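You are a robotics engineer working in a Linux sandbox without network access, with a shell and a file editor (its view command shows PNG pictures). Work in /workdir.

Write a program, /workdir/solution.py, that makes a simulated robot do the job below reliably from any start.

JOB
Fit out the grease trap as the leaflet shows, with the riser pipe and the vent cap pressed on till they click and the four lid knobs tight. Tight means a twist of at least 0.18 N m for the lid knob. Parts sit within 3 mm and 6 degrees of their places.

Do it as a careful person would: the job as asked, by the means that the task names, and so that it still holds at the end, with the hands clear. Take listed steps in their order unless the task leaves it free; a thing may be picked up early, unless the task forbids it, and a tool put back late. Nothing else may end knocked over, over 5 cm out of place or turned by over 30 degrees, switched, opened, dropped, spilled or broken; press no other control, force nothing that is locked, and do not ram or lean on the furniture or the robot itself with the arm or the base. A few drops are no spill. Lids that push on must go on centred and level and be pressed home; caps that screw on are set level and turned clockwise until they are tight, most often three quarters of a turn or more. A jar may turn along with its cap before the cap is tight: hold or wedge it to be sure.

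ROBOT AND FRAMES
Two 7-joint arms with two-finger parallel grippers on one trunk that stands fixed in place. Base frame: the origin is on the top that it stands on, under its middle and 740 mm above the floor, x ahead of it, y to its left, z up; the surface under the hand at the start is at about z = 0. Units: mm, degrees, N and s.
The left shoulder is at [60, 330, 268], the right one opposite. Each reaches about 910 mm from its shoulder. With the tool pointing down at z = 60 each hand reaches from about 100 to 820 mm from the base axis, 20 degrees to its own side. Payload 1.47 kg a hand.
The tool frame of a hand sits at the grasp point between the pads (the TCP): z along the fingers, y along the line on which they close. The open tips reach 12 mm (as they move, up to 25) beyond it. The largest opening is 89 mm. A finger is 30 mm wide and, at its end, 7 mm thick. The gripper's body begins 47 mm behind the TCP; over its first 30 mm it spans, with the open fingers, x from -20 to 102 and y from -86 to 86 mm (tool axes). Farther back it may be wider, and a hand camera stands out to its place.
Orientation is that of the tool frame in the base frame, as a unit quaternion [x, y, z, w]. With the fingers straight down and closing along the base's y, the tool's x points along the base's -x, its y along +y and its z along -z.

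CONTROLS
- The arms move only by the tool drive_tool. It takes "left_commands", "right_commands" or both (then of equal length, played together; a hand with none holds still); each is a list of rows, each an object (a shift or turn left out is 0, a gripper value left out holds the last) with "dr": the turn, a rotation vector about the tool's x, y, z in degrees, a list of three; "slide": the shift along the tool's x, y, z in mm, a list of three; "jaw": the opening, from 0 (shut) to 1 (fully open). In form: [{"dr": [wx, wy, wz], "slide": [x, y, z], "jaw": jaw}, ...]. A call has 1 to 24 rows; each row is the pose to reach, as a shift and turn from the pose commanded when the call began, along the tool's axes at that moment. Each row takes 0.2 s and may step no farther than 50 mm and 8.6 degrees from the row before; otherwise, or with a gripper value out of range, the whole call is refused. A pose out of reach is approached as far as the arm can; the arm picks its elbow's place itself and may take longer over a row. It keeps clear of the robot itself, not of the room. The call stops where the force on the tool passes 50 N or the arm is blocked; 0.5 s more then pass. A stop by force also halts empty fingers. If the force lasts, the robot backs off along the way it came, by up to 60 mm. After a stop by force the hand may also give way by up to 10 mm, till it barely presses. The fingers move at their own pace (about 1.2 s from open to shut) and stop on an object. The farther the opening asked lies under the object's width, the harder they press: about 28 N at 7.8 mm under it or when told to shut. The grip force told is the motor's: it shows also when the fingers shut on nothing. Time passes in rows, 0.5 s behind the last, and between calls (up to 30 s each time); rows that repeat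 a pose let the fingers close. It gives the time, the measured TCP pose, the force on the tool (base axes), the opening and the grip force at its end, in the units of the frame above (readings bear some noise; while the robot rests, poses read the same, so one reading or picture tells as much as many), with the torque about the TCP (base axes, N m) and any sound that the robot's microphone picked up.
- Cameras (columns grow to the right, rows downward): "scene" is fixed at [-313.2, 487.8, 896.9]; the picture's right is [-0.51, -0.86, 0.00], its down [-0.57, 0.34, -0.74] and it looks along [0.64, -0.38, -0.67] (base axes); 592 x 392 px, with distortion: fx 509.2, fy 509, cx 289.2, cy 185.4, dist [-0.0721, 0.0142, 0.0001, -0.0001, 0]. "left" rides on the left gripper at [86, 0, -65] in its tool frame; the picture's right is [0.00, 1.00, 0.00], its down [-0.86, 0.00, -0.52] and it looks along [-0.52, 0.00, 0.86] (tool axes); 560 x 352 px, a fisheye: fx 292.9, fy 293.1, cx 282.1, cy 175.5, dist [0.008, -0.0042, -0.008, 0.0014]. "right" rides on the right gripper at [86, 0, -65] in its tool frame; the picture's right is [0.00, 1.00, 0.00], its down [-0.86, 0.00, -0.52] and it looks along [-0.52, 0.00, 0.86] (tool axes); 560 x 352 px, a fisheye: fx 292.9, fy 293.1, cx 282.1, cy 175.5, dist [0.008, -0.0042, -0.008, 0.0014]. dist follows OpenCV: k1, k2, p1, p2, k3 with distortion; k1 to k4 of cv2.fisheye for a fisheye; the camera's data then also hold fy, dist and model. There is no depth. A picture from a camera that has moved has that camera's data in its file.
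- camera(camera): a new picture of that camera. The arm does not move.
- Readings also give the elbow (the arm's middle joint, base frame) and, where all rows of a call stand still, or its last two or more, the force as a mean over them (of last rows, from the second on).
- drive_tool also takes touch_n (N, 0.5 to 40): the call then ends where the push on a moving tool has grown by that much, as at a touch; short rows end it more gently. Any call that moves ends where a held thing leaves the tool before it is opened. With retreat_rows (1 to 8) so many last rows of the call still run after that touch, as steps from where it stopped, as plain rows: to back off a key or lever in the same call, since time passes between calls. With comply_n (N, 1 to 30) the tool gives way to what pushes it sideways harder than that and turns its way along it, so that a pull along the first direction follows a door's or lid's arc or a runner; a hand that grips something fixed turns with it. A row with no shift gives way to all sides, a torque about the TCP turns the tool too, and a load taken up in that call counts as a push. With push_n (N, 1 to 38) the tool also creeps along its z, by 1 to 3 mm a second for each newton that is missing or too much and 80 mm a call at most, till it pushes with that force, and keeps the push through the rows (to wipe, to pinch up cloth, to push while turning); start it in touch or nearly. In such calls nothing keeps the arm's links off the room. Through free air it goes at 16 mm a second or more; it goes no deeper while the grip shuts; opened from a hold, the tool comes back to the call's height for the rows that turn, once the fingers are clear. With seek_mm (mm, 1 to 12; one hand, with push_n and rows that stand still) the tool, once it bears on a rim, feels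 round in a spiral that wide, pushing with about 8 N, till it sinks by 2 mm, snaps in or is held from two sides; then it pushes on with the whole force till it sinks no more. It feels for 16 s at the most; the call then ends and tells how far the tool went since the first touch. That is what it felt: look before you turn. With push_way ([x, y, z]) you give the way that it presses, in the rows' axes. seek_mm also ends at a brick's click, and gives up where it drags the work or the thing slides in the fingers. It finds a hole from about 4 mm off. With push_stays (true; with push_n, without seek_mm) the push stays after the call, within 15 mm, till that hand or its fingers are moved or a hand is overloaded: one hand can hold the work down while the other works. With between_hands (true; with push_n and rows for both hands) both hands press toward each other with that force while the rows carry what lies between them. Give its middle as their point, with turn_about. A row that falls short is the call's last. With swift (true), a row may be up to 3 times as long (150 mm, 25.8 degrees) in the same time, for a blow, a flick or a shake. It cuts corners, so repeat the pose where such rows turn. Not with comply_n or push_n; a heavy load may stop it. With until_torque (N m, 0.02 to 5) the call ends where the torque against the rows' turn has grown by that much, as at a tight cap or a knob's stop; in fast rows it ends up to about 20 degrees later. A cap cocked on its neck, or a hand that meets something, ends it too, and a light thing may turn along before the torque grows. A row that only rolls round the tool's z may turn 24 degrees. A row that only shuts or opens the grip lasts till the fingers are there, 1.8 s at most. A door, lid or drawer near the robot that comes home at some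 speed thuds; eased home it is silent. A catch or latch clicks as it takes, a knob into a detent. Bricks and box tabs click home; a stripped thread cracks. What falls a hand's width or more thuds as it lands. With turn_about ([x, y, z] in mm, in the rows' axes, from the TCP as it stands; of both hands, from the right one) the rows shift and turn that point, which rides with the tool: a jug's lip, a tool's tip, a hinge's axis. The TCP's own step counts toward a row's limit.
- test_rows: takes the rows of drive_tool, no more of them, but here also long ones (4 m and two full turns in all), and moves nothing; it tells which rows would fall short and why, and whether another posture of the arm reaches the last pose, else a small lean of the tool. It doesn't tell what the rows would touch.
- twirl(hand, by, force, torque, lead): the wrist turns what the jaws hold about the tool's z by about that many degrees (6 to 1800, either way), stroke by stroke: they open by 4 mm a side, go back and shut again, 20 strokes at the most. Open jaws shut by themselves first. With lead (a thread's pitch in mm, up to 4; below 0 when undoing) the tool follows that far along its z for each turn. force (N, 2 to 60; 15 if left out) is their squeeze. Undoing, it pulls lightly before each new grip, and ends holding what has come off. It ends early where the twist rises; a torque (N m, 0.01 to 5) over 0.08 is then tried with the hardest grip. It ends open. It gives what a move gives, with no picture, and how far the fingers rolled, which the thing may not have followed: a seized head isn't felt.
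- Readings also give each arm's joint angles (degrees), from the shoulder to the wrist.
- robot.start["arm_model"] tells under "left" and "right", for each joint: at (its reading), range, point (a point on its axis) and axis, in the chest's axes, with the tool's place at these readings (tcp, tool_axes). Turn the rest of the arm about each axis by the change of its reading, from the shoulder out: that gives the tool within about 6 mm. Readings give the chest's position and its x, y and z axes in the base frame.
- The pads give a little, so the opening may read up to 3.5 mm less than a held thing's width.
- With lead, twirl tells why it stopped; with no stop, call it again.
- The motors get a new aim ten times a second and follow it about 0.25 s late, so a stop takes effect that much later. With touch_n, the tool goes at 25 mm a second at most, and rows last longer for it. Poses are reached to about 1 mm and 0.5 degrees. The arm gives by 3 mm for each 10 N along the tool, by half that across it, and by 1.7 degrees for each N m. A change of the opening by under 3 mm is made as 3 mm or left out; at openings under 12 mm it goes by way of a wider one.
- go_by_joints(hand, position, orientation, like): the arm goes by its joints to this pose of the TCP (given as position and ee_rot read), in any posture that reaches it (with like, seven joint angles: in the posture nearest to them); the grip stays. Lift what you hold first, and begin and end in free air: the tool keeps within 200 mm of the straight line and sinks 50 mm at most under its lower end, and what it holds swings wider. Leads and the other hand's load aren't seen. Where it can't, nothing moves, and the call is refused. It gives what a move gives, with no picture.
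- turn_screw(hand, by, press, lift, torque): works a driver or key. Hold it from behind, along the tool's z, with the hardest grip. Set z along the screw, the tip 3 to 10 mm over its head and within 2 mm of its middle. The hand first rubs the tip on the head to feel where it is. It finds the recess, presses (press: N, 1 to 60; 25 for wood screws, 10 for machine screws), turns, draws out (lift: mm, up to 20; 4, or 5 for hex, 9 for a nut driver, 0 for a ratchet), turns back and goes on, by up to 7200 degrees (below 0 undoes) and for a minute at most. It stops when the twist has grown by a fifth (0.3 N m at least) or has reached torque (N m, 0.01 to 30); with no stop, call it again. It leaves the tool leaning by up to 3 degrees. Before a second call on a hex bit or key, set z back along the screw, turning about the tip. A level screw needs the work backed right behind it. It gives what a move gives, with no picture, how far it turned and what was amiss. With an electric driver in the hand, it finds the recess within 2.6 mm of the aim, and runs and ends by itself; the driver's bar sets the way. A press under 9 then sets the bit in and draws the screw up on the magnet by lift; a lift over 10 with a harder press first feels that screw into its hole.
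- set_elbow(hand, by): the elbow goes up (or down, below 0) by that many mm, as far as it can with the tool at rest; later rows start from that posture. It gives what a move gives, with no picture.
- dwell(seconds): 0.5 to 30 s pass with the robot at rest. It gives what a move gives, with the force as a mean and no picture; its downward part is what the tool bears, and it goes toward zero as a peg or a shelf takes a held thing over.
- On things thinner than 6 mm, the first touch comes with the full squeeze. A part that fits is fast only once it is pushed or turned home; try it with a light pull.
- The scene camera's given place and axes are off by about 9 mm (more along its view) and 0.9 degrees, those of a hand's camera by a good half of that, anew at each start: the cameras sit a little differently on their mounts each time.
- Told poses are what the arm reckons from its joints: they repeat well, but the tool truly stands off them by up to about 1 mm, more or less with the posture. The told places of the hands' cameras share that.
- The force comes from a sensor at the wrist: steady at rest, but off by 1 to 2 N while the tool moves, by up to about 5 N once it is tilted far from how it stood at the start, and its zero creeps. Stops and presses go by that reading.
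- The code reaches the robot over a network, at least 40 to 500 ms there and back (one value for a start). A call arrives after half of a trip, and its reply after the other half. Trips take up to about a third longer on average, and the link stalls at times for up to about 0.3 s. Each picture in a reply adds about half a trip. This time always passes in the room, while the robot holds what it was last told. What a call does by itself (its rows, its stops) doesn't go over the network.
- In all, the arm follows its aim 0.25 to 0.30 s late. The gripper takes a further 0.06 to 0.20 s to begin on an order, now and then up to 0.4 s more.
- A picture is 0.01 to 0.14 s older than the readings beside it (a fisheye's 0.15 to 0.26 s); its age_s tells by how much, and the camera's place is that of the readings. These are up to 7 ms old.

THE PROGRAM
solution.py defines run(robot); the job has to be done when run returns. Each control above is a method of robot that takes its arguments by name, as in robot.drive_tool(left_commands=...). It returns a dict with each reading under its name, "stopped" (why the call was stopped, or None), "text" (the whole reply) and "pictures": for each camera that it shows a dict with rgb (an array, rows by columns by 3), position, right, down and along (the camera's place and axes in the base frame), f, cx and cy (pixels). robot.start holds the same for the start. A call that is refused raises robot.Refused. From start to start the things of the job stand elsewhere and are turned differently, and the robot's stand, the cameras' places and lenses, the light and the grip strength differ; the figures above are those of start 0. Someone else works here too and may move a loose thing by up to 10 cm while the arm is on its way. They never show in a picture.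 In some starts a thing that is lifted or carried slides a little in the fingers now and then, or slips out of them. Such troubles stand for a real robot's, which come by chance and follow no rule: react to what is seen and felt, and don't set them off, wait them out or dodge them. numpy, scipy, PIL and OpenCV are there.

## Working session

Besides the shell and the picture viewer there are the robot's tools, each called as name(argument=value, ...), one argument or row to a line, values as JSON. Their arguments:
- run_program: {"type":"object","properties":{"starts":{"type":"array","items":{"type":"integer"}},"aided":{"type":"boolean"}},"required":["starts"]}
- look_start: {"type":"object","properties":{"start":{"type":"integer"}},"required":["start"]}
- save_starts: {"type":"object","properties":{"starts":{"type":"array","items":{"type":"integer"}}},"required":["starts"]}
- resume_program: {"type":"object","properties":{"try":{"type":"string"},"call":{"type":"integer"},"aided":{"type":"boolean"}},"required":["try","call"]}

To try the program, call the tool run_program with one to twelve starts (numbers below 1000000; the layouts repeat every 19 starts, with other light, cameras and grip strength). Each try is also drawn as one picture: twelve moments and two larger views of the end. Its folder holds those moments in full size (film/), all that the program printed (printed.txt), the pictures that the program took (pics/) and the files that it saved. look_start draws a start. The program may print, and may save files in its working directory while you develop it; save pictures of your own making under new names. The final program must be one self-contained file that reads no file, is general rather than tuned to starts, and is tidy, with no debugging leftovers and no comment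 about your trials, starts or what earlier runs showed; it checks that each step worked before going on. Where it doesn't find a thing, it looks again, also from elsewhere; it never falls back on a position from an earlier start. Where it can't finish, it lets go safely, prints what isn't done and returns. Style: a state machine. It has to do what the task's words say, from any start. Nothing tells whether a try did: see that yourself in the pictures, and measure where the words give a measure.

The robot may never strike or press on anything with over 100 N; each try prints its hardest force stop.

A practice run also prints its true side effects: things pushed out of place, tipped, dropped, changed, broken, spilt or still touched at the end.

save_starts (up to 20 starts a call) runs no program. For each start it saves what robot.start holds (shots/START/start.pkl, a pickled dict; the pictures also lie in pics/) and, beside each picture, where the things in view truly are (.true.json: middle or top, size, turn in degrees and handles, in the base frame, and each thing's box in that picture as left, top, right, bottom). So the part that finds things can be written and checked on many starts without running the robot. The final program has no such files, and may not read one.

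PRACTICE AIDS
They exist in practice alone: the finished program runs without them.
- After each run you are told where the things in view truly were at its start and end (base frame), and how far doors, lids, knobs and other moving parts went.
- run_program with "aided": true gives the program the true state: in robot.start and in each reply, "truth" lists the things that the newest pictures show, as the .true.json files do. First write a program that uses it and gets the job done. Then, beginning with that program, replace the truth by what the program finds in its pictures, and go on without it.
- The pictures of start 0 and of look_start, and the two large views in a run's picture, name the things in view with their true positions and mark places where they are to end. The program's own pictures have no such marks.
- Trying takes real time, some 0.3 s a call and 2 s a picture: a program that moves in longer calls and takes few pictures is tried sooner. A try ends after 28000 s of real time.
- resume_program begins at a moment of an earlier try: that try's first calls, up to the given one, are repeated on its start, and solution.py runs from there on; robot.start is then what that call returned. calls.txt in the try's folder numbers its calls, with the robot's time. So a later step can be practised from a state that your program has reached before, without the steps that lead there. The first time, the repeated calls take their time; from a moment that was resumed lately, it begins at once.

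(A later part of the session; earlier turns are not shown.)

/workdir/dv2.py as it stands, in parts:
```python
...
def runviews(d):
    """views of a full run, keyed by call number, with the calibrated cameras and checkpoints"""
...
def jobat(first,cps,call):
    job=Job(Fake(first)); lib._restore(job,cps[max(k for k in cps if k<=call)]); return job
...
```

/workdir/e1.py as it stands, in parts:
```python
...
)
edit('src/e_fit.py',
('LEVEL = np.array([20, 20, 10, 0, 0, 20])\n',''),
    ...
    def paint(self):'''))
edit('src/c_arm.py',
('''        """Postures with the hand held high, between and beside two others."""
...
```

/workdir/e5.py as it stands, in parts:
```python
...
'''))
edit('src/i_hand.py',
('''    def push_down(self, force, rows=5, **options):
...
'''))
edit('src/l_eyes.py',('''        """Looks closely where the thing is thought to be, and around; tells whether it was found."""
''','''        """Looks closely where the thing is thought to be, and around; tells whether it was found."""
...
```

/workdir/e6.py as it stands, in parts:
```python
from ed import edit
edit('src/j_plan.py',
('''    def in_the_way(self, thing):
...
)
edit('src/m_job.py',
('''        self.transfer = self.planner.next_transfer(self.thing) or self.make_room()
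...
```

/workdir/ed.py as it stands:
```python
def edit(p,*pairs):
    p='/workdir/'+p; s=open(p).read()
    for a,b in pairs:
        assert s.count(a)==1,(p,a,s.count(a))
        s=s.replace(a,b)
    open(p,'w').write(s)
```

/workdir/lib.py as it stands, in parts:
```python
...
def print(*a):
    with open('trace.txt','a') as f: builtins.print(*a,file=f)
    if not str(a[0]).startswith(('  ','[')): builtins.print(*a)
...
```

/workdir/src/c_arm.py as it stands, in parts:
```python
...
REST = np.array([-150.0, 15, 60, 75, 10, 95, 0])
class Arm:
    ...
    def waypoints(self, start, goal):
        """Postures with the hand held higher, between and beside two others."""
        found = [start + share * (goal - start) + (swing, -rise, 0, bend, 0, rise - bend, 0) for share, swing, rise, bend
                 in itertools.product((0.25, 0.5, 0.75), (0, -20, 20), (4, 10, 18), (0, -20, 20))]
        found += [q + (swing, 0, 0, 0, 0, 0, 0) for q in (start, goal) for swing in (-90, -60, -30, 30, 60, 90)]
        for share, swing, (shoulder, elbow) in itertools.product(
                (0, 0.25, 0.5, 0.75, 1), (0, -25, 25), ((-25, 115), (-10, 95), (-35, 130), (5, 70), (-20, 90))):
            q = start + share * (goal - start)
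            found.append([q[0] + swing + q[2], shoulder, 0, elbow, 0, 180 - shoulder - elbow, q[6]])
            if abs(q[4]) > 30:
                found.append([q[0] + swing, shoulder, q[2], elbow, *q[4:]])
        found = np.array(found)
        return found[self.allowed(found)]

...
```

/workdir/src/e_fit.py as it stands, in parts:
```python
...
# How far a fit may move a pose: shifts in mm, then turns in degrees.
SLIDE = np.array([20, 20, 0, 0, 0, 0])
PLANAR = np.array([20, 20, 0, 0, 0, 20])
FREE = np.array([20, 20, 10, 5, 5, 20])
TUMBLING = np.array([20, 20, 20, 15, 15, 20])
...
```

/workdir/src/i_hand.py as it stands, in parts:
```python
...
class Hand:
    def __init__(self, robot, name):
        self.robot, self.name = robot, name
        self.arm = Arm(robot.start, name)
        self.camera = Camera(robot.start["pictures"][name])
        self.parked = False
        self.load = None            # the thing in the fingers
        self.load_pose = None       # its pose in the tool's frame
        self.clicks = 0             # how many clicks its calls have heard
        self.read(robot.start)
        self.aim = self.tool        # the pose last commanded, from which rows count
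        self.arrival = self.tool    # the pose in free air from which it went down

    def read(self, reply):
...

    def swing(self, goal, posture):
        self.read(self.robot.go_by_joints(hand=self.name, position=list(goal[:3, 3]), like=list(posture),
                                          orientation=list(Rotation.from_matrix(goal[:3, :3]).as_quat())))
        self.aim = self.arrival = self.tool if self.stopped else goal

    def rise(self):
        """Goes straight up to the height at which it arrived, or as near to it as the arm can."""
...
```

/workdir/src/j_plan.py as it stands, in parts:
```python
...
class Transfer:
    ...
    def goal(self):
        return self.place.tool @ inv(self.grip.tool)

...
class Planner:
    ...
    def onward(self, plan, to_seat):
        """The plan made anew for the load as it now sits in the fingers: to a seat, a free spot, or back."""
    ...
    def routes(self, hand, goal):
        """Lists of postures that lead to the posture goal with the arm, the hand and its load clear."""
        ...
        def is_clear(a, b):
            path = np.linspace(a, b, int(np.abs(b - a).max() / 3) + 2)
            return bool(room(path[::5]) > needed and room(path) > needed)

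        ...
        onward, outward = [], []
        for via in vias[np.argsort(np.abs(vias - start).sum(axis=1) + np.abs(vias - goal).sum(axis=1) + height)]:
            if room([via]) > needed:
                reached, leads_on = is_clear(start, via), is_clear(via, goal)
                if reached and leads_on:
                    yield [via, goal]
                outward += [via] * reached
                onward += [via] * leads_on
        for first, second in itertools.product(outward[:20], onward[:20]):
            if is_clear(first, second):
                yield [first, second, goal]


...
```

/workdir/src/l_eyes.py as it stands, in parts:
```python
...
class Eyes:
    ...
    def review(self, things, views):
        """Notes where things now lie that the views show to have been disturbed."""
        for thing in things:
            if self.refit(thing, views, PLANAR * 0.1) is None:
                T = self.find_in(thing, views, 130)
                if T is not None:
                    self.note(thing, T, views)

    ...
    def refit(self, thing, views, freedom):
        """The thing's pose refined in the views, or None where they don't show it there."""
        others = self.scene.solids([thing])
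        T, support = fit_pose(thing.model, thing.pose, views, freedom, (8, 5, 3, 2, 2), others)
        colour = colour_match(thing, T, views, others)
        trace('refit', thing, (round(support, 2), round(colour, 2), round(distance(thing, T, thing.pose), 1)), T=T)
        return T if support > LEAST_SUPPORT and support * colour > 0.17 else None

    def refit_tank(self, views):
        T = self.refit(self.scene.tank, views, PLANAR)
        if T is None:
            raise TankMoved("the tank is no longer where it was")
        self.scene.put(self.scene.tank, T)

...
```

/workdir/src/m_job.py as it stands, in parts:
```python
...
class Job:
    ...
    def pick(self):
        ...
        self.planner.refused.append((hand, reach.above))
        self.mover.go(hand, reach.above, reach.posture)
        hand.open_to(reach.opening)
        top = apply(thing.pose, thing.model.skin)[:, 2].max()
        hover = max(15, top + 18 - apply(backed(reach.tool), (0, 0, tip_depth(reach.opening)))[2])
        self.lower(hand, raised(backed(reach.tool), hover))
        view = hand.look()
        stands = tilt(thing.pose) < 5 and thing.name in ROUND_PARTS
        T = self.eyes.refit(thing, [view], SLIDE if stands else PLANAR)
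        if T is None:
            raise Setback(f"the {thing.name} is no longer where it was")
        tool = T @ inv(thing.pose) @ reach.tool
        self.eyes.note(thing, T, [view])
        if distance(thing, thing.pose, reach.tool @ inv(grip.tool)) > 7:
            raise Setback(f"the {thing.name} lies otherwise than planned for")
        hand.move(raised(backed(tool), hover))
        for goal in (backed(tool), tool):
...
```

```bash
cd /workdir && python3 - <<'E'
from ed import edit
edit('src/c_arm.py',("""        found += [q + (swing, 0, 0, 0, 0, 0, 0) for q in (start, goal) for swing in (-90, -60, -30, 30, 60, 90)]
""",""))
edit('src/i_hand.py',("""        self.clicks = 0             # how many clicks its calls have heard
""","""        self.clicks = 0             # how many clicks its calls have heard
        self.trail = []             # the postures through which it came, the latest first
"""),
("""    def swing(self, goal, posture):
        self.read(self.robot.go_by_joints(hand=self.name, position=list(goal[:3, 3]), like=list(posture),
                                          orientation=list(Rotation.from_matrix(goal[:3, :3]).as_quat())))
""","""    def swing(self, goal, posture):
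        reply = self.robot.go_by_joints(hand=self.name, position=list(goal[:3, 3]), like=list(posture),
                                        orientation=list(Rotation.from_matrix(goal[:3, :3]).as_quat()))
        self.trail = [self.joints, *self.trail[:3]]
        self.read(reply)
"""))
edit('src/j_plan.py',("""        for first, second in itertools.product(outward[:20], onward[:20]):
            if is_clear(first, second):
                yield [first, second, goal]
""","""        back = [hand.trail[:count] for count in range(1, len(hand.trail) + 1)]
        beginnings = [[via] for via in outward[:20]] + [way for way in back if all(map(is_clear, [start, *way], way))]
        for beginning, via in itertools.product(beginnings, onward[:20]):
            if is_clear(beginning[-1], via):
                yield [*beginning, via, goal]
"""))
edit('src/e_fit.py',("""SLIDE = np.array([20, 20, 0, 0, 0, 0])
""","""SLIDE = np.array([20, 20, 0, 0, 0, 0])
SLIGHTLY = np.array([1, 1, 0, 0, 0, 1])
"""))
edit('src/l_eyes.py',("T = self.refit(self.scene.tank, views, PLANAR)","T = self.refit(self.scene.tank, views, SLIGHTLY)"),
("self.refit(thing, views, PLANAR * 0.1)","self.refit(thing, views, 2 * SLIGHTLY)"))
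edit('src/m_job.py',("SLIDE if stands else PLANAR)","SLIDE if stands else 3 * SLIGHTLY)"))
E
cat > t37.py <<'E'
from dv2 import *
V,cps,R,first=runviews('runs/031_start65')
job=jobat(first,cps,332); P=job.planner; h=job.hands[0]
h.trail=[np.array(R[k][1]['like']) for k in range(332,320,-1) if R[k][0]=='go_by_joints'][1:5]
t=time.time(); print(next(P.routes(h,REST),None),time.time()-t)
E
python3 t37.py; cat src/g_find.py
```

```text
[array([ 88.12, -62.25,  16.57, 153.17,  20.65,  95.54,   3.18]), array([-77.15, -25.92,  59.8 , 114.47,  17.2 ,  91.62, -23.9 ]), array([-150.,   15.,   60.,   75.,   10.,   95.,    0.])] 4.042100667953491


# ---------------------------------------------------------------------------
# Finding things
# ---------------------------------------------------------------------------

CELL = 3.0
VIVID = ("red", "yellow", "blue")


@dataclass
class Sign:
    """How a thing in one attitude shows from above: a patch of colour at some height."""
    colour: str
    height: float
    half: tuple                     # half the patch's length and width, or its radius
    attitudes: list                 # the thing's poses that give this patch, seen from its middle on the ground


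def round_attitudes(length, radius):
    return [np.eye(4), on_side(length, length / 2, 180)] + turned(on_side(length, radius), 8)


def roughly(*attitudes):
    return [turn(z=yaw) @ T for T in attitudes for yaw in (0, -4, 4, -8, 8)]


SIGNS = {
    "tank": [Sign("grey", RIM, (135, 96), [np.eye(4)])],
    "closed tank": [Sign("grey", RIM + LID_THICKNESS, (135, 96), [np.eye(4)])],
    "lid": [Sign("grey", 17, (135, 96), [shift(z=10), np.eye(4)])],
    "leaflet": [Sign("paper", 0, (45, 210), turned(shift(x=-45), 2))],
    "inlet baffle": [Sign("red", 98, (7, 27), roughly(np.eye(4))),
                     Sign("red", 9, (9, 27), roughly(*turned(on_side(2 * 94, 6.1, 87.2), 2)))],
    "outlet baffle": [Sign("blue", 94, (7, 27), roughly(np.eye(4))),
                      Sign("blue", 9, (9, 27), roughly(*turned(on_side(2 * 90, 6.1, 87.1), 2)))],
    "basket": [Sign("yellow", 60, (34, 64), roughly(np.eye(4), *turned(on_side(70, 33), 2)))],
    "riser": [Sign("grey", 20, (27, 20), turned(on_side(52, 19.3), 2)),
              Sign("grey", 45, (21,), [np.eye(4), on_side(52, 26, 180)])],
    "knob": [Sign("black", 14, (15,), round_attitudes(20, 13.5))],
    "cap": [Sign("blue", 12, (16,), round_attitudes(19, 15))],
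}


def overhead(views, masks, colours, z):
    """The mean share of the colours on the plane at height z, and how well each cell was seen."""
    grid = plane_grid(z, CELL)
    total, weight = np.zeros((2,) + grid.shape[:2], np.float32)
    for view, mask in zip(views, masks):
        eye = view.eye[:3, 3]
        near = np.hypot(grid[..., 0] - eye[0], grid[..., 1] - eye[1]) < 2.3 * (eye[2] - z)
        if not near.any():
            continue
        window = tuple(slice(k.min(), k.max() + 1) for k in np.nonzero(near))
        pixels = view.project(grid[window])
        seen = ramp(sample(mask, pixels), 0.8, 1) * ramp(unit(eye - grid[window])[..., 2], 0.4, 0.8)
        seen *= view.camera.covers(pixels)
        total[window] += seen * sample(sum(view.share(colour) for colour in colours), pixels)
        weight[window] += seen
    return total / (weight + 1e-3), np.minimum(weight, 1)


def best_run(values):
    """The slice with the largest sum."""
    sums = np.r_[0, np.cumsum(values)]
    end = np.argmax(sums - np.minimum.accumulate(sums))
    return slice(np.argmin(sums[:end + 1]), end)


def patch_kernels(half, yaw, border):
    """The inside of a patch and a border around it, on the overhead grid."""
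    n = int((np.linalg.norm(half) + 1.5 * border + 3) / CELL)
    cells = np.stack(np.mgrid[-n:n + 1, -n:n + 1, 0:1], axis=-1)[:, :, 0] * CELL
    shape = cylinder(half[0], (-999, 999)) if len(half) == 1 else box(*half, 999).moved(turn(z=yaw))
    distance = shape.distance(cells)
    inside = ramp(distance, 1, -2) * (distance > -2 * border)
    around = ramp(distance, 0, 3) * (distance < border + 2)
    return [(kernel / kernel.sum()).astype(np.float32) for kernel in (inside, around)]


def spot(sign, views, masks, ground, region, count):
    """The likeliest places of a sign, as pairs of a score and the pose of the patch's middle on the ground."""
    share, seen = overhead(views, masks, [sign.colour], ground + sign.height)
    small = max(sign.half) < 40
    yaws = [0] if len(sign.half) == 1 else np.arange(0, 180, 10 if small else 4)
    scores = []
    for yaw in yaws:
        inside, around = ([cv2.filter2D(image, -1, kernel, borderType=cv2.BORDER_CONSTANT) for image in (share * seen, seen)]
                          for kernel in patch_kernels(sign.half, yaw, 8 if small else 14))
        scores.append(inside[0] / np.maximum(inside[1], 0.6) - (around[0] + 0.02) / (around[1] + 0.04))
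    best, which = np.max(scores, axis=0) * region, np.argmax(scores, axis=0)
    grid, places = plane_grid(ground, CELL), []
    while len(places) < count and best.max() > 0.25:
        cell = np.unravel_index(best.argmax(), best.shape)
        places.append((float(best[cell]), flat(*grid[cell], yaws[which[cell]])))
        best[np.linalg.norm(grid - grid[cell], axis=-1) < 1.7 * max(sign.half)] = 0
    return places


def view_worth(model, T, view, others):
    """Grows with how many of the model's edges the view shows, and how large."""
    pixels = view.project(apply(T, model.outline(T, view, others)[:, :3])).astype(np.float32)
    return len(pixels) * np.sqrt(cv2.contourArea(cv2.convexHull(pixels))) if len(pixels) > 2 else 0.0


def best_views(model, T, views, others, count):
    worth = [view_worth(model, T, view, others) for view in views]
    return [views[k] for k in np.argsort(worth)[::-1][:count] if worth[k] > 0.25 * max(worth)]


def match(model, guesses, views, others, freedom):
    """Fits each guess; gives the pairs of pose and support, the best first."""
    fits = [fit_pose(model, T, views, freedom, (7, 4), others) for T in guesses]
    fits = [fit_pose(model, T, views, freedom, (3, 2, 2), others) for T, _ in sorted(fits, key=lambda fit: -fit[1])[:4]]
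    return sorted(fits, key=lambda fit: -fit[1])


END_FOR_END = shift(z=52) @ turn(y=180)
HALF_TURN = turn(z=180)


def mark_evidence(model, T, views, others):
    """Positive where the model's marks show as at T, negative where they show as with it turned half round."""
    evidence = 0.0
    for view, (marks, colour), (sign, P) in itertools.product(views, model.marks, ((1, T), (-1, T @ HALF_TURN))):
        points = apply(P, marks)
        points = points[view.sees(points, others) & view.sees(points, moved(model.solids, P), -1.0)]
        if len(points) > 3:
            evidence += 2 * sign * float(sample(view.share(colour), view.project(points)[None]).mean())
    return evidence


def socket_evidence(T, views, others):
    """Positive where the riser's wide socket lies at the foot of T, negative where it lies at the top.

    The socket shows by its width and by the thin line of its step."""
    widths, lines = [], []
    for view in views:
        eye = apply(inv(T), view.eye[:3, 3])
        if not 27 < angle_between(eye - (0, 0, 26), UP) < 153:
            continue
        swell = []
        for zone in ((2, 14), (38, 50)):
            edges = flanks(cylinder(19.2, zone), eye, 1.0)
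            points, outward = apply(T, edges[:, :3]), unit(edges[:, :3] * (1, 1, 0)) @ T[:3, :3].T
            found, normal, strength = search_edges(view, view.tones, placed(T, edges), 4)
            pixels = view.project(points)
            offset = np.sum((found - pixels) * normal, axis=1) / np.sum((view.project(points + outward) - pixels) * normal, axis=1)
            offset[~view.sees(points, others) | (strength < 0.15)] = np.nan
            swell.append([np.nanmedian(side) if np.isfinite(side).sum() > 4 else np.nan for side in offset.reshape(2, -1)])
        widths.append(np.clip(np.sum(np.subtract(*swell)) / 2, -1, 1))
        contrast = []
        for z in (16, 36):
            arc = ring(19.2, z, count=90)[:, :3]
            arc = arc[(np.sum(unit(arc * (1, 1, 0)) * unit(eye - arc), axis=1) > 0.25) & view.sees(apply(T, arc), others)]
            if len(arc) < 10:
                break
            strips = apply(T, arc[:, None] + np.arange(-4, 4.1, 0.25)[:, None] * UP)
            profile = sample(view.tones, view.project(strips)).mean(axis=(0, 2))
            contrast.append(np.abs(2 * profile[6:-6] - profile[:-12] - profile[12:]).max())
        if len(contrast) == 2:
            lines.append(np.clip((contrast[0] - contrast[1]) / 0.08, -1, 1))
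    return float(np.nansum(widths) + np.sum(lines))


# ---------------------------------------------------------------------------
# Finding a thing that has fallen and may lie any way
# ---------------------------------------------------------------------------

def colour_clouds(colour, views, others, region, count):
    """Clouds of points over the region that have the colour in the views that see them, the largest first."""
    grid = plane_grid(0, CELL)[::2, ::2] + np.arange(3, 200, 2 * CELL)[:, None, None, None] * UP
    inside = np.broadcast_to(region[::2, ::2], grid.shape[:3]).copy()
    points, shares = grid[inside], []
    for view in views:
        pixels = view.project(points)
        column, row = np.clip(pixels, 0, view.camera.size - 1).round().astype(int).T
        shares.append(view.camera.covers(pixels) & (cv2.blur(view.share(colour), (3, 3))[row, column] > 0.4))
    kept = np.sum(shares, axis=0) > 1
    seen = np.array([view.sees(points[kept], others) for view in views])
    votes = (np.array(shares)[:, kept] & seen).sum(axis=0)
    apart = np.min([solid.distance(points[kept]) for solid in others], axis=0) > 2
    kept[kept] = apart & (votes > 1) & (votes > 0.75 * seen.sum(axis=0))
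    inside[inside] = kept
    labels, _ = ndimage.label(inside, np.ones((3, 3, 3)))
    sizes = np.bincount(labels[inside], minlength=1)
    return [grid[labels == label] for label in np.argsort(-sizes)[:count] if sizes[label] > 5]


WAYS = ring(1, 0, count=16)[:, :2]


def extent(view, colour, cloud):
    """How far the patch of colour that shows the cloud reaches in each of the ways, or None without such a patch."""
    labels, _ = ndimage.label(cv2.blur(view.share(colour), (3, 3)) > 0.4)
    column, row = view.project(cloud[view.sees(cloud)]).round().astype(int).T
    hits = np.bincount(labels[row, column], minlength=1)
    hits[0] = 0
    pixels = np.argwhere((hits > 0.1 * len(cloud))[np.minimum(labels, len(hits) - 1)] & (labels < len(hits)))
    return (pixels[:, ::-1] @ WAYS.T).max(axis=0) if len(pixels) else None


def fill_patches(model, T, patches, others):
    """Moves the model from T until its painted part fills the patches, pairs of a view and an extent.

    Gives the pose and the mean miss in pixels."""
    points = np.vstack([solid.skin(8 if solid.round else 200) for solid in model.solids[:model.painted]])
    for _ in range(8):
        frame = pose(apply(T, points).mean(axis=0))
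        trials = np.array([apply(frame @ twist(six) @ inv(frame) @ T, points) for six in np.vstack([np.zeros(6), np.eye(6)])])
        misses = []
        for view, reach in patches:
            spread = view.project(trials) @ WAYS.T
            miss = spread.max(axis=1) - reach
            misses.append(miss * ((miss[0] < 0) | view.sees(trials[0], others)[spread[0].argmax(axis=0)]))
        misses = np.hstack(misses)
        J = (misses[1:] - misses[0]).T
        weighted = J.T / np.hypot(1, misses[0] / 3)
        T = frame @ twist(-np.linalg.solve(weighted @ J + 0.3 * np.eye(6), weighted @ misses[0])) @ inv(frame) @ T
    return T, np.abs(misses[0]).mean()


def tumbled_poses(model, cloud, views, others):
    """Poses in which the model would fill a cloud of its colour."""
    colour, centre = SIGNS[model.name][0].colour, cloud.mean(axis=0)
    patches = [patch for patch in ((view, extent(view, colour, cloud)) for view in views) if patch[1] is not None]
    if len(patches) < 2:
        return []
    if model.barrels:
        attitudes = [pose(rotation=T[:3, :3]) for sign in SIGNS[model.name] for T in sign.attitudes]
    else:
        length = np.linalg.svd(cloud - centre, full_matrices=False)[2][0]
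        along = pose(rotation=Rotation.align_vectors([length], [(0, 1, 0)])[0].as_matrix())
        attitudes = [along @ turn(y=roll) for roll in range(0, 360, 10)]
    middle = (model.paint.min(axis=0) + model.paint.max(axis=0)) / 2
    fits = [fill_patches(model, pose(centre) @ T @ pose(-middle), patches, others) for T in attitudes]
    fits = [fit for fit in fits if apply(fit[0], model.skin)[:, 2].min() > -15]
    return [T for T, miss in fits if miss < min(6, 1.5 * min(fit[1] for fit in fits) + 0.5)]
```

```bash
cd /workdir; ls; cat cfg.txt; wc -l src/*; cat build.sh; cat h3.py
```

```text
T38.pkl
base0.py
build.sh
cal0.py
cal1.py
cal2.py
cal3.py
cal_0.pkl
cal_1.pkl
cal_10.pkl
cal_13.pkl
cal_17.pkl
cal_3.pkl
cal_4.pkl
cal_5.pkl
cal_6.pkl
cal_7.pkl
cfg.txt
col.py
dbg.py
det1.py
det2.py
det3.py
devlog.py
devrun.py
dim1.py
dim2.py
dim3.py
dv.py
dv2.py
e1.py
e2.py
e3.py
e4.py
e5.py
e6.py
ed.py
h1.py
h2.py
h3.py
inh.py
lib.py
m0.png
m12.png
m18.png
m6.png
meas.py
mklib.sh
mont.py
om.py
pics
pics.py
pics2.py
q1.py
refs.py
rl.py
runs
s1.txt
s2.txt
shots
sim0.py
sim1.py
sim2.py
sim3.py
simall.sh
solution.py
src
src_bak_1105
src_v1
start0
t30.py
t31.py
t32.py
t33.py
t34.py
t35.py
t36.py
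t37.py
t38.py
t_data.py
t_man1.py
t_man2.py
t_meas.py
t_probe.py
t_settle.py
t_survey.py
tl.py
tmp1.py
tr.sh
v.png
v2.png
x_hand.py
dict(hook='h3.py',until='x',drops={'riser':(0,0.9),'lid':(0,0.8),'knob':(0,0.95),'cap':(0,0.95)},seed=1)
   100 src/a_geom.py
   156 src/b_shapes.py
   105 src/c_arm.py
   228 src/d_view.py
    92 src/e_fit.py
   181 src/f_parts.py
   238 src/g_find.py
   128 src/h_scene.py
   113 src/i_hand.py
   341 src/j_plan.py
    42 src/k_move.py
   242 src/l_eyes.py
   409 src/m_job.py
  2375 total
#!/bin/bash
# build.sh extra... : core sources followed by the given files
cd /workdir; cat src/[a-y]_*.py "$@" > solution.py; python3 -c "import ast;ast.parse(open('solution.py').read())"
# practice only: drops parts on purpose. cfg drops={name:(low,high) share of the way}
def setup(job,rb):
    rng=np.random.default_rng(int(abs(rb.start['left_position'][0]*10+rb.start['pictures']['left']['f']*1000))+_G.get('seed',0))
    todo=dict(_G['drops']); go=job.mover.go; fin=job.finish; choose=job.choose
    def truth(name): return [(t['centre'],t['yaw'],t['tilt']) for t in _last('truth') or [] if NM.get(t['name'])==name]
    def go2(hand,goal,posture):
        if not(hand.load and hand.load.name in todo): return go(hand,goal,posture)
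        share=rng.uniform(*todo.pop(hand.load.name))
        for o in job.hands:
            if o is not hand: job.mover.park(o)
        route=[hand.joints]+next(job.planner.routes(hand,posture)); path=np.vstack([np.linspace(a,b,20) for a,b in zip(route,route[1:])])
        T=hand.arm.forward(path)[0]; s=np.r_[0,np.cumsum(np.linalg.norm(np.diff(T[:,:3,3],axis=0),axis=1))]; k=int(np.searchsorted(s,min(share,1)*s[-1]-1e-6))
        if share>=1: go(hand,goal,posture)
        elif s[k]>15: go(hand,T[k],path[k])
        v=(T[min(k+1,len(T)-1)]-T[k])[:3,3]; v=unit(v*(1,1,0))*20@hand.aim[:3,:3]*(share<1); j=(hand.opening+12)/FULL_OPENING
        hand.drive([{'slide':list(v*(i+1)),'jaw':j} for i in range(3)]); hand.open_to(0); hand.rest()
        print('DROPPED',hand.load.name,'share %.2f'%share,hand.tool[:3,3].round()); raise Setback('dropped on purpose')
    def fin2():
        if job.thing and not job.thing.done and job.thing.name!=_G['until']:
            print('GAVE UP',job.thing.name,truth(job.thing.name)); job.thing.done=True
            for h in job.hands: job.put_straight_down(h)
            return State.CHOOSE
        return fin()
    def choose2():
        if job.thing and job.thing.done: print('DONE',job.thing.name,truth(job.thing.name),'setbacks',job.setbacks,'plans',job.plans)
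        s=choose(); return State.FINISH if job.thing.name==_G['until'] else s
    job.mover.go=go2; job.finish=fin2; job.choose=choose2
setup(job,rb); job.run()
```

```bash
cd /workdir; cat src/a_geom.py src/b_shapes.py src/f_parts.py
```

```text
import itertools
from dataclasses import dataclass, field, replace
from enum import Enum, auto
from functools import cached_property, lru_cache

import cv2
import numpy as np
from scipy import ndimage
from scipy.optimize import least_squares
from scipy.spatial.transform import Rotation

HANDS = ("left", "right")
UP = np.array([0.0, 0.0, 1.0])


# ---------------------------------------------------------------------------
# Poses (4 x 4 matrices; mm and degrees)
# ---------------------------------------------------------------------------

def pose(position=(0, 0, 0), rotation=None):
    T = np.eye(4)
    T[:3, 3] = position
    if rotation is not None:
        T[:3, :3] = rotation
    return T


def shift(x=0.0, y=0.0, z=0.0):
    return pose((x, y, z))


def turn(x=0.0, y=0.0, z=0.0):
    return pose(rotation=Rotation.from_rotvec((x, y, z), degrees=True).as_matrix())


def twist(six):
    return shift(*six[:3]) @ turn(*six[3:6])


def inv(T):
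    return pose(-T[:3, :3].T @ T[:3, 3], T[:3, :3].T)


def apply(T, points):
    return np.asarray(points, float) @ T[:3, :3].T + T[:3, 3]


def rotvec(T):
    return Rotation.from_matrix(T[:3, :3]).as_rotvec(degrees=True)


def unit(v):
    v = np.asarray(v, float)
    return v / np.maximum(np.linalg.norm(v, axis=-1, keepdims=True), 1e-9)


def angle_between(a, b):
    return float(np.degrees(np.arccos(np.clip(unit(a) @ unit(b), -1, 1))))


def ramp(value, low, high):
    return np.clip((value - low) / (high - low), 0, 1)


def heading(v):
    return float(np.degrees(np.arctan2(v[1], v[0])))


def wrap(angle, period=360.0):
    return (angle + period / 2) % period - period / 2


def flat(x, y, z=0.0, yaw=0.0):
    return shift(x, y, z) @ turn(z=yaw)


def tool_pose(position, yaw, pitch=0.0):
    """Fingers down, the camera looking toward yaw; pitch swings the fingers that way too."""
    return pose(position) @ turn(z=yaw) @ turn(y=180 - pitch)


def on_side(length, radius, angle=90):
    """A thing of that length, tipped over with its middle radius above the origin."""
    return shift(z=radius) @ turn(y=angle) @ shift(z=-length / 2)


def turned(T, count, span=360):
    return [turn(z=span * k / count) @ T for k in range(count)]


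def raised(T, height):
    return shift(z=height) @ T


def tilt(T):
    return angle_between(T[:3, 2], UP)


def bearing(T):
    return wrap(heading(T[:3, 1]) - 90)


# ---------------------------------------------------------------------------
# Solids, for hiding and for keeping clear
# ---------------------------------------------------------------------------

@dataclass
class Solid:
    """A box, or a cylinder about its z."""
    frame: np.ndarray
    half: np.ndarray
    round: bool = False

    def moved(self, T):
        return Solid(T @ self.frame, self.half, self.round)

    def distance(self, points):
        p = np.abs((points - self.frame[:3, 3]) @ self.frame[:3, :3])
        if self.round:
            d = np.stack([np.hypot(p[..., 0], p[..., 1]) - self.half[0], p[..., 2] - self.half[2]], axis=-1)
        else:
            d = p - self.half
        return np.linalg.norm(np.maximum(d, 0), axis=-1) + np.minimum(d.max(axis=-1), 0)

    def hides(self, points, eye, grow=0.0):
        """Which of the points this solid, made larger by grow, hides from eye."""
        origin = (eye - self.frame[:3, 3]) @ self.frame[:3, :3]
        way = (points - eye) @ self.frame[:3, :3] + 1e-9
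        half = np.maximum(self.half + grow, 0.2)
        a, b = (-half - origin) / way, (half - origin) / way
        enter, leave = np.minimum(a, b).max(axis=-1), np.maximum(a, b).min(axis=-1)
        if self.round:
            square = way[..., 0] ** 2 + way[..., 1] ** 2
            middle = -(way[..., :2] @ origin[:2]) / square
            reach = np.sqrt(np.maximum(middle ** 2 - (origin[:2] @ origin[:2] - half[0] ** 2) / square, 0))
            enter, leave = np.maximum(enter, middle - reach), np.minimum(leave, middle + reach)
        return np.maximum(enter, 0) < np.minimum(leave, 1)

    def skin(self, step):
        """Points on the surface, about step apart."""
        ticks = [np.linspace(-h, h, int(np.ceil(2 * h / step)) + 1) for h in self.half]
        p = np.stack(np.meshgrid(*ticks, indexing="ij"), axis=-1).reshape(-1, 3)
        p = p[np.any(np.abs(p) > self.half - 1e-6, axis=1)]
        if self.round:
            p[:, :2] = unit(p[:, :2]) * np.abs(p[:, :2]).max(axis=1, keepdims=True)
        return apply(self.frame, p)


def box(x, y, z):
    """A box from its ranges; a single number n stands for -n to n."""
    low, high = np.array([(-r, r) if np.isscalar(r) else sorted(r) for r in (x, y, z)], float).T
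    return Solid(pose((low + high) / 2), (high - low) / 2)


def cylinder(radius, z, x=0.0, y=0.0):
    return Solid(shift(x, y, (z[0] + z[1]) / 2), np.array([radius, radius, (z[1] - z[0]) / 2]), True)


def rod(a, b, radius):
    a, b = np.array(a, float), np.array(b, float)
    axis = Rotation.align_vectors([b - a], [UP])[0].as_matrix()
    return Solid(pose((a + b) / 2, axis), np.array([radius, radius, np.linalg.norm(b - a) / 2]), True)


def moved(solids, T):
    return [solid.moved(T) for solid in solids]


def skin(solids, step):
    return np.concatenate([solid.skin(step) for solid in solids])


def clearance(points, solids, limit=40.0):
    """The least distance from the points to the solids and the table, up to limit."""
    points = points.reshape(-1, 3)
    low, high = points.min(axis=0), points.max(axis=0)
    least = limit
    for solid in solids:
        centre, extent = solid.frame[:3, 3], np.abs(solid.frame[:3, :3]) @ solid.half + least
        if np.all((centre + extent > low) & (centre - extent < high)):
            near = points[np.all(np.abs(points - centre) < extent, axis=1)]
            if len(near):
                least = min(least, solid.distance(near).min())
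    return least


# ---------------------------------------------------------------------------
# Edges, as rows of a point and the edge's direction there
# ---------------------------------------------------------------------------

def line(a, b, step=4.0):
    a, b = np.array(a, float), np.array(b, float)
    count = max(2, int(np.linalg.norm(b - a) / step))
    share = (np.arange(count)[:, None] + 0.5) / count
    return np.hstack([a + share * (b - a), np.tile(unit(b - a), (count, 1))])


def rectangle(x, y, z, step=4.0):
    corners = [(-x, -y, z), (x, -y, z), (x, y, z), (-x, y, z)]
    return np.vstack([line(corners[i - 1], corners[i], step) for i in range(4)])


def ring(radius, z, x=0.0, y=0.0, count=32):
    a = np.linspace(0, 2 * np.pi, count, endpoint=False)
    return np.column_stack([x + radius * np.cos(a), y + radius * np.sin(a), z + 0 * a, -np.sin(a), np.cos(a), 0 * a])


def wireframe(solid, step=3.0):
    edges = []
    for axis in range(3):
        for signs in itertools.product((-1, 1), repeat=2):
            ends = [np.insert(signs, axis, end) * solid.half for end in (-1, 1)]
            edges.append(line(*apply(solid.frame, ends), step))
    return np.vstack(edges)


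def flanks(solid, eye, step=2.0):
    """The two straight outlines of a cylinder as seen from eye."""
    local = apply(inv(solid.frame), eye)
    radius, length = solid.half[0], solid.half[2]
    spread = np.arccos(min(1.0, radius / max(np.hypot(*local[:2]), 1e-6)))
    edges = []
    for a in np.arctan2(local[1], local[0]) + np.array([-spread, spread]):
        ends = [(radius * np.cos(a), radius * np.sin(a), z) for z in (-length, length)]
        edges.append(line(*apply(solid.frame, ends), step))
    return np.vstack(edges)


# ---------------------------------------------------------------------------
# The gripper, in its tool frame
# ---------------------------------------------------------------------------

FULL_OPENING = 88.9
NOMINAL_MOUNT = shift(86, 0, -65) @ turn(y=-31.2) @ turn(z=90)


def tip_depth(opening):
    """How far the finger tips reach beyond the TCP; they swing on 55 mm links."""
    return float(np.sqrt(55 ** 2 - (opening / 2 - 8.5) ** 2) - 29.8)


def fingers(opening):
    inner, tip = opening / 2, tip_depth(opening)
    knuckle = np.interp(opening, (0, 40, 89), (54, 71, 87))
    solids = []
    for s in (-1, 1):
        solids += [box(16, (s * inner, s * (inner + 7.5)), (tip - 14, tip)),
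                   box(16, (s * inner, s * (inner + 14)), (tip - 42, tip - 14)),
                   box(14, (s * inner, s * (inner + 25)), (tip - 75, tip - 42)),
                   box(11, (s * inner, s * (inner + 37)), (tip - 75, tip - 51)),
                   box(9, (s * inner, s * knuckle), (tip - 100, tip - 59))]
    return solids


PALM = [box(24, 54, (-160, -46)), box(31, 42, (-100, -52)), box(38, 42, (-160, -100)), box((-62, -31), 19, (-122, -82)),
        rod((37, 0, -125), (86, 0, -92), 7), cylinder(53, (-250, -160)), box(15, 16, (-28, 2)).moved(NOMINAL_MOUNT)]


# ---------------------------------------------------------------------------
# The parts of the grease trap
# ---------------------------------------------------------------------------

FLOOR, RIM = 11.3, 118.0                    # heights in the tank, whose x runs from inlet to outlet
STUDS = [(100, 85), (-100, -85), (100, -85), (-100, 85)]
STUD_TOP = 134.0
STUB_X, STUB_TOP = 90.0, 68.5
SLOT_X = {"inlet baffle": -45.0, "outlet baffle": 50.0}
BASKET_X = -86.0
LID_THICKNESS = 3.0
VENT_X, VENT_TOP = 90.0, 17.5


def frame_of(outer, inner, z):
    """Four boxes that make a rectangular frame."""
    return ([box(outer[0], (s * inner[1], s * outer[1]), z) for s in (-1, 1)]
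            + [box((s * inner[0], s * outer[0]), outer[1], z) for s in (-1, 1)])


def tank_model():
    studs = [cylinder(2.7, (RIM, STUD_TOP), x, y) for x, y in STUDS]
    solids = (frame_of((135, 96), (122, 72), (RIM - 3, RIM)) + frame_of((125, 75), (122, 72), (0, RIM)) + studs
              + [box(124, 74, (0, FLOOR)), cylinder(14, (50, STUB_TOP), STUB_X), cylinder(18, (FLOOR, 54), STUB_X),
                 rod((-155, 0, 85), (-124, 0, 85), 20), rod((124, 0, 36), (155, 0, 36), 20)])
    edges = [rectangle(135, 95.8, RIM), rectangle(121.9, 71.9, RIM), ring(11.7, STUB_TOP, STUB_X)]
    bands = [(apply(shift(x, 0, z) @ turn(y=90), ring(21, 0)[:, :3]), colour)
             for x, z, colour in ((-146, 85, "red"), (146, 36, "blue"))]
    return Model("tank", solids, np.vstack(edges), studs, bands)


def lid_model():
    bar = box(44, 5.5, (29.5, 39))
    solids = [box(135, 96, (0, LID_THICKNESS)), bar, cylinder(11, (0, VENT_TOP - 1), VENT_X)]
    solids += [cylinder(4, (0, 30), x) for x in (-38, 38)]
    edges = [rectangle(134.7, 95.8, LID_THICKNESS), wireframe(bar), ring(8.1, VENT_TOP, VENT_X, count=24)]
    edges += [ring(3.5, LID_THICKNESS, x, y, 12) for x, y in STUDS]
    return Model("lid", solids, np.vstack(edges), marks=[(ring(3.5, VENT_TOP, VENT_X, count=12)[:, :3], "dark")])


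def closed_tank_model():
    tank, lid = tank_model(), lid_model()
    on_rim = shift(z=RIM)
    edges = placed(on_rim, lid.edges[:-12 * len(STUDS)])
    tips = [ring(2.7, STUD_TOP, x, y, 10) for x, y in STUDS]
    return Model("closed tank", tank.solids + moved(lid.solids, on_rim), np.vstack([edges, *tips]), tank.barrels, tank.marks)


def baffle_model(name, height):
    grip, plate = box(5.7, 27.2, (height - 16, height)), box(1.5, 70.7, (0, height - 16))
    corners = [line((-0.8, y, z), (0.8, y, z), 0.2) for y in (-70.7, 70.7) for z in (0, height - 16)]
    ends = [line((-4, y, z), (4, y, z), 1) for y in (-27.2, 27.2) for z in (height - 16, height)]
    return Model(name, [grip, plate], np.vstack([wireframe(grip, 2.5), wireframe(plate, 5), *corners, *ends]), painted=1)


def basket_model():
    bar = box(5.8, 62.7, (89, 101))
    solids = frame_of((33, 63), (30, 60), (0, 70)) + [box(33, 63, (0, 3)), bar]
    solids += [box(5.8, (s * 60, s * 63), (70, 95)) for s in (-1, 1)]
    edges = [wireframe(box(33, 63, (0, 70)), 4), rectangle(29.8, 59.8, 70), rectangle(5.7, 62.5, 101, 3)]
    return Model("basket", solids, np.vstack(edges))


def riser_model():
    barrels = [cylinder(18.7, (16, 52)), cylinder(19.7, (0, 16))]
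    edges = [ring(18.7, 52), ring(15, 52), ring(19.7, 0), ring(15.5, 0)]
    return Model("riser", barrels, np.vstack(edges), barrels)


def knob_model():
    barrels = [cylinder(14.3, (8.5, 20)), cylinder(7.2, (0, 8.5))]
    edges = [ring(14.3, 20), ring(14.3, 8.5), ring(7.2, 0, count=16), ring(5.3, 20, count=24)]
    return Model("knob", barrels, np.vstack(edges), barrels)


def cap_model():
    barrel = cylinder(14.9, (0, 16))
    return Model("cap", [barrel, cylinder(7, (16, 18.5))], np.vstack([ring(14.9, 16), ring(14.9, 0), ring(11.5, 0)]), [barrel])


def leaflet_model():
    """The leaflet's stand; its origin is the middle of the front foot, and it leans back along x."""
    lean = turn(y=28)
    solids = [box((0, 3), 210, (0, 300)).moved(lean), box((20, 193), 210, (0, 35)), box((70, 193), 210, (0, 130)),
              box((110, 170), 210, (0, 205))]
    edges = [line((0, -210, 0.5), (0, 210, 0.5), 6)] + [line((0, y, 0), (0, y, 300), 6) for y in (-210, 210)]
    return Model("leaflet", solids, placed(lean, np.vstack(edges)))


MODELS = {model.name: model for model in (
    tank_model(), closed_tank_model(), lid_model(), baffle_model("inlet baffle", 102),
    baffle_model("outlet baffle", 98), basket_model(), riser_model(), knob_model(), cap_model(), leaflet_model())}


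ROUND = 24
SLIGHT = (0, -15, 15, -30, 30)
STEEP = (-45, -60, -75, -90, 45, 60, 75, 90)
ACROSS = (-75, -90, -105, -120, 75, 90, 105, 120)


@dataclass(eq=False)
class Grip:
    """A way to hold a part: the tool's pose in the part's frame."""
    tool: np.ndarray
    width: float
    lean: float
    cost: float
    room: float = FULL_OPENING      # how far the fingers can open there without meeting the part


def grips(height, bite, width, leans, yaws=(0,), corner=0.0, aside=(0,), cost=0.0):
    """Grips about the point at that height on the part's axis, with the finger tips bite mm beyond it.

    A leaning hand holds up to corner mm nearer to its fingers' lower edge, to keep that off the ground."""
    found = []
    for lean, yaw, x in itertools.product(leans, yaws, aside):
        offset = shift(x=x - corner * np.sin(np.radians(lean)), z=bite - tip_depth(width))
        found.append(Grip(tool_pose((0, 0, height), yaw, lean) @ offset, width, lean, cost + abs(lean) / 10 + abs(x) / 4))
    return found


def bar_grips(height, width, yaws):
    """Grips on a handle: a deep one holds best, a shallow one needs less room."""
    return grips(height, 20, width, SLIGHT[:1], yaws) + grips(height, 8, width, SLIGHT, yaws, cost=1.5)


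def baffle_grips(height):
    """Grips on the handle's faces and, for a baffle that has fallen over, on its ends or its edges."""
    found = bar_grips(height, 12, (90,)) + grips(height, 5, 54, SLIGHT, cost=14) + side_grips(height, 16, -1.2, (0, -24, 24))
    for leans, bite, corner, cost in (((-45, -52), 2.2, -16.5, 4), ((-60,), 3, -15, 4), ((45,), 2.2, -17.5, 8), ((60,), 3, -15, 8),
                                      ((-90, 90), 3.5, 9.5, 0), ((-120, 120), 3, 15, 0), ((-135, 135), 2.2, 17.5, 0)):
        found += grips(height, bite, 54, leans, corner=corner, cost=cost)
    return found


def side_grips(height, width, bite, aside=(0,), room=FULL_OPENING):
    """Grips that close along the axis of a part that lies, about the point at that height on it."""
    return [Grip(shift(z=height) @ turn(y=90) @ turn(z=yaw) @ shift(x=x, z=bite - tip_depth(width)),
                 width, 90, 10 + abs(x) / 5, room) for yaw, x in itertools.product((90, -90), aside)]


@dataclass
class Part:
    """How a part is held and where it goes."""
    seats: list                     # its poses in the tank's frame
    entry: float                    # how high above its seat it first meets the trap
    slack: float                    # how high above its seat it may come to rest before it is fastened
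    symmetry: int                   # how many turns about its z count as the same
    grips: list
    rests: list                     # groups of attitudes in which it can be set down, the most useful first
    leans: tuple = (-90, 90)        # the range of the grips that may take it to its seat
    releases: tuple = (0,)          # how high above its seat it may be let go, to slide home in its guides


STANDING = [np.eye(4)]
UPRIGHT = turned(np.eye(4), 4, 180)

PARTS = {
    "riser": Part([shift(STUB_X, 0, 54)], STUB_TOP - 54, 12.5, ROUND,
                  grips(40, 20, 37, SLIGHT[:1]) + grips(40, 10, 37, SLIGHT, cost=1.5) + grips(35, 7, 37, STEEP)
                  + grips(42, 5, 37, ACROSS, cost=2) + grips(14, 5, 39, ACROSS, cost=2) + grips(10, 8, 39, (180,))
                  + grips(54, 5, 37, ACROSS + (-60, 60), cost=5) + grips(-2, 5, 39, ACROSS + (-135, 135), cost=5)
                  + side_grips(26, 52, 8, (0, -10, 10)), [STANDING, turned(on_side(52, 19.7), 4)], (-15, 15)),
    "inlet baffle": Part([shift(SLOT_X["inlet baffle"], 0, FLOOR)], RIM - FLOOR, 2.5, 2, baffle_grips(94),
                         [turned(on_side(102, 4, 87.2), 8)], (-60, 30), (0, 15, 30)),
    "outlet baffle": Part([shift(SLOT_X["outlet baffle"], 0, FLOOR)], RIM - FLOOR, 2.5, 2, baffle_grips(90),
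                          [turned(on_side(98, 4, 87.1), 8)], (-60, 30), (0, 15, 30)),
    "basket": Part([shift(BASKET_X, 0, FLOOR)], RIM - FLOOR, 2.5, 2, bar_grips(97, 12, (90,)) + side_grips(96.5, 12, 6, room=19),
                   [UPRIGHT, turned(on_side(101, 33), 8)], (-30, 30)),
    "lid": Part([shift(z=RIM)], STUD_TOP - RIM, 2.5, 1, bar_grips(34, 11, (0, 180)), [UPRIGHT]),
    "knob": Part([shift(x, y, RIM + LID_THICKNESS) for x, y in STUDS], STUD_TOP - RIM - LID_THICKNESS, 7.0, ROUND,
                 grips(14, 9, 27, SLIGHT[:1]) + grips(14, 5, 27, SLIGHT[1:] + STEEP, corner=5)
                 + grips(14, 4, 27, SLIGHT[:3], aside=(-7, 7))
                 + grips(14, 3, 27, (30, 38, -52, -60, 60) + ACROSS, cost=2) + grips(14, 3, 27, (180,)) + side_grips(10, 20, 5, (0, -8, 8)),
                 [STANDING, turned(on_side(20, 14.3), 4)]),
    "cap": Part([shift(VENT_X, 0, RIM + 6)], VENT_TOP - 6, 5.0, ROUND,
                grips(10, 6, 30, SLIGHT[:1]) + grips(10, 4, 30, SLIGHT[1:] + STEEP, corner=5) + grips(9, 3, 30, ACROSS + (180,), cost=2)
                + side_grips(9.25, 18.5, 5, (0, -8, 8)), [STANDING, turned(on_side(18.5, 14.9), 4)]),
}
```

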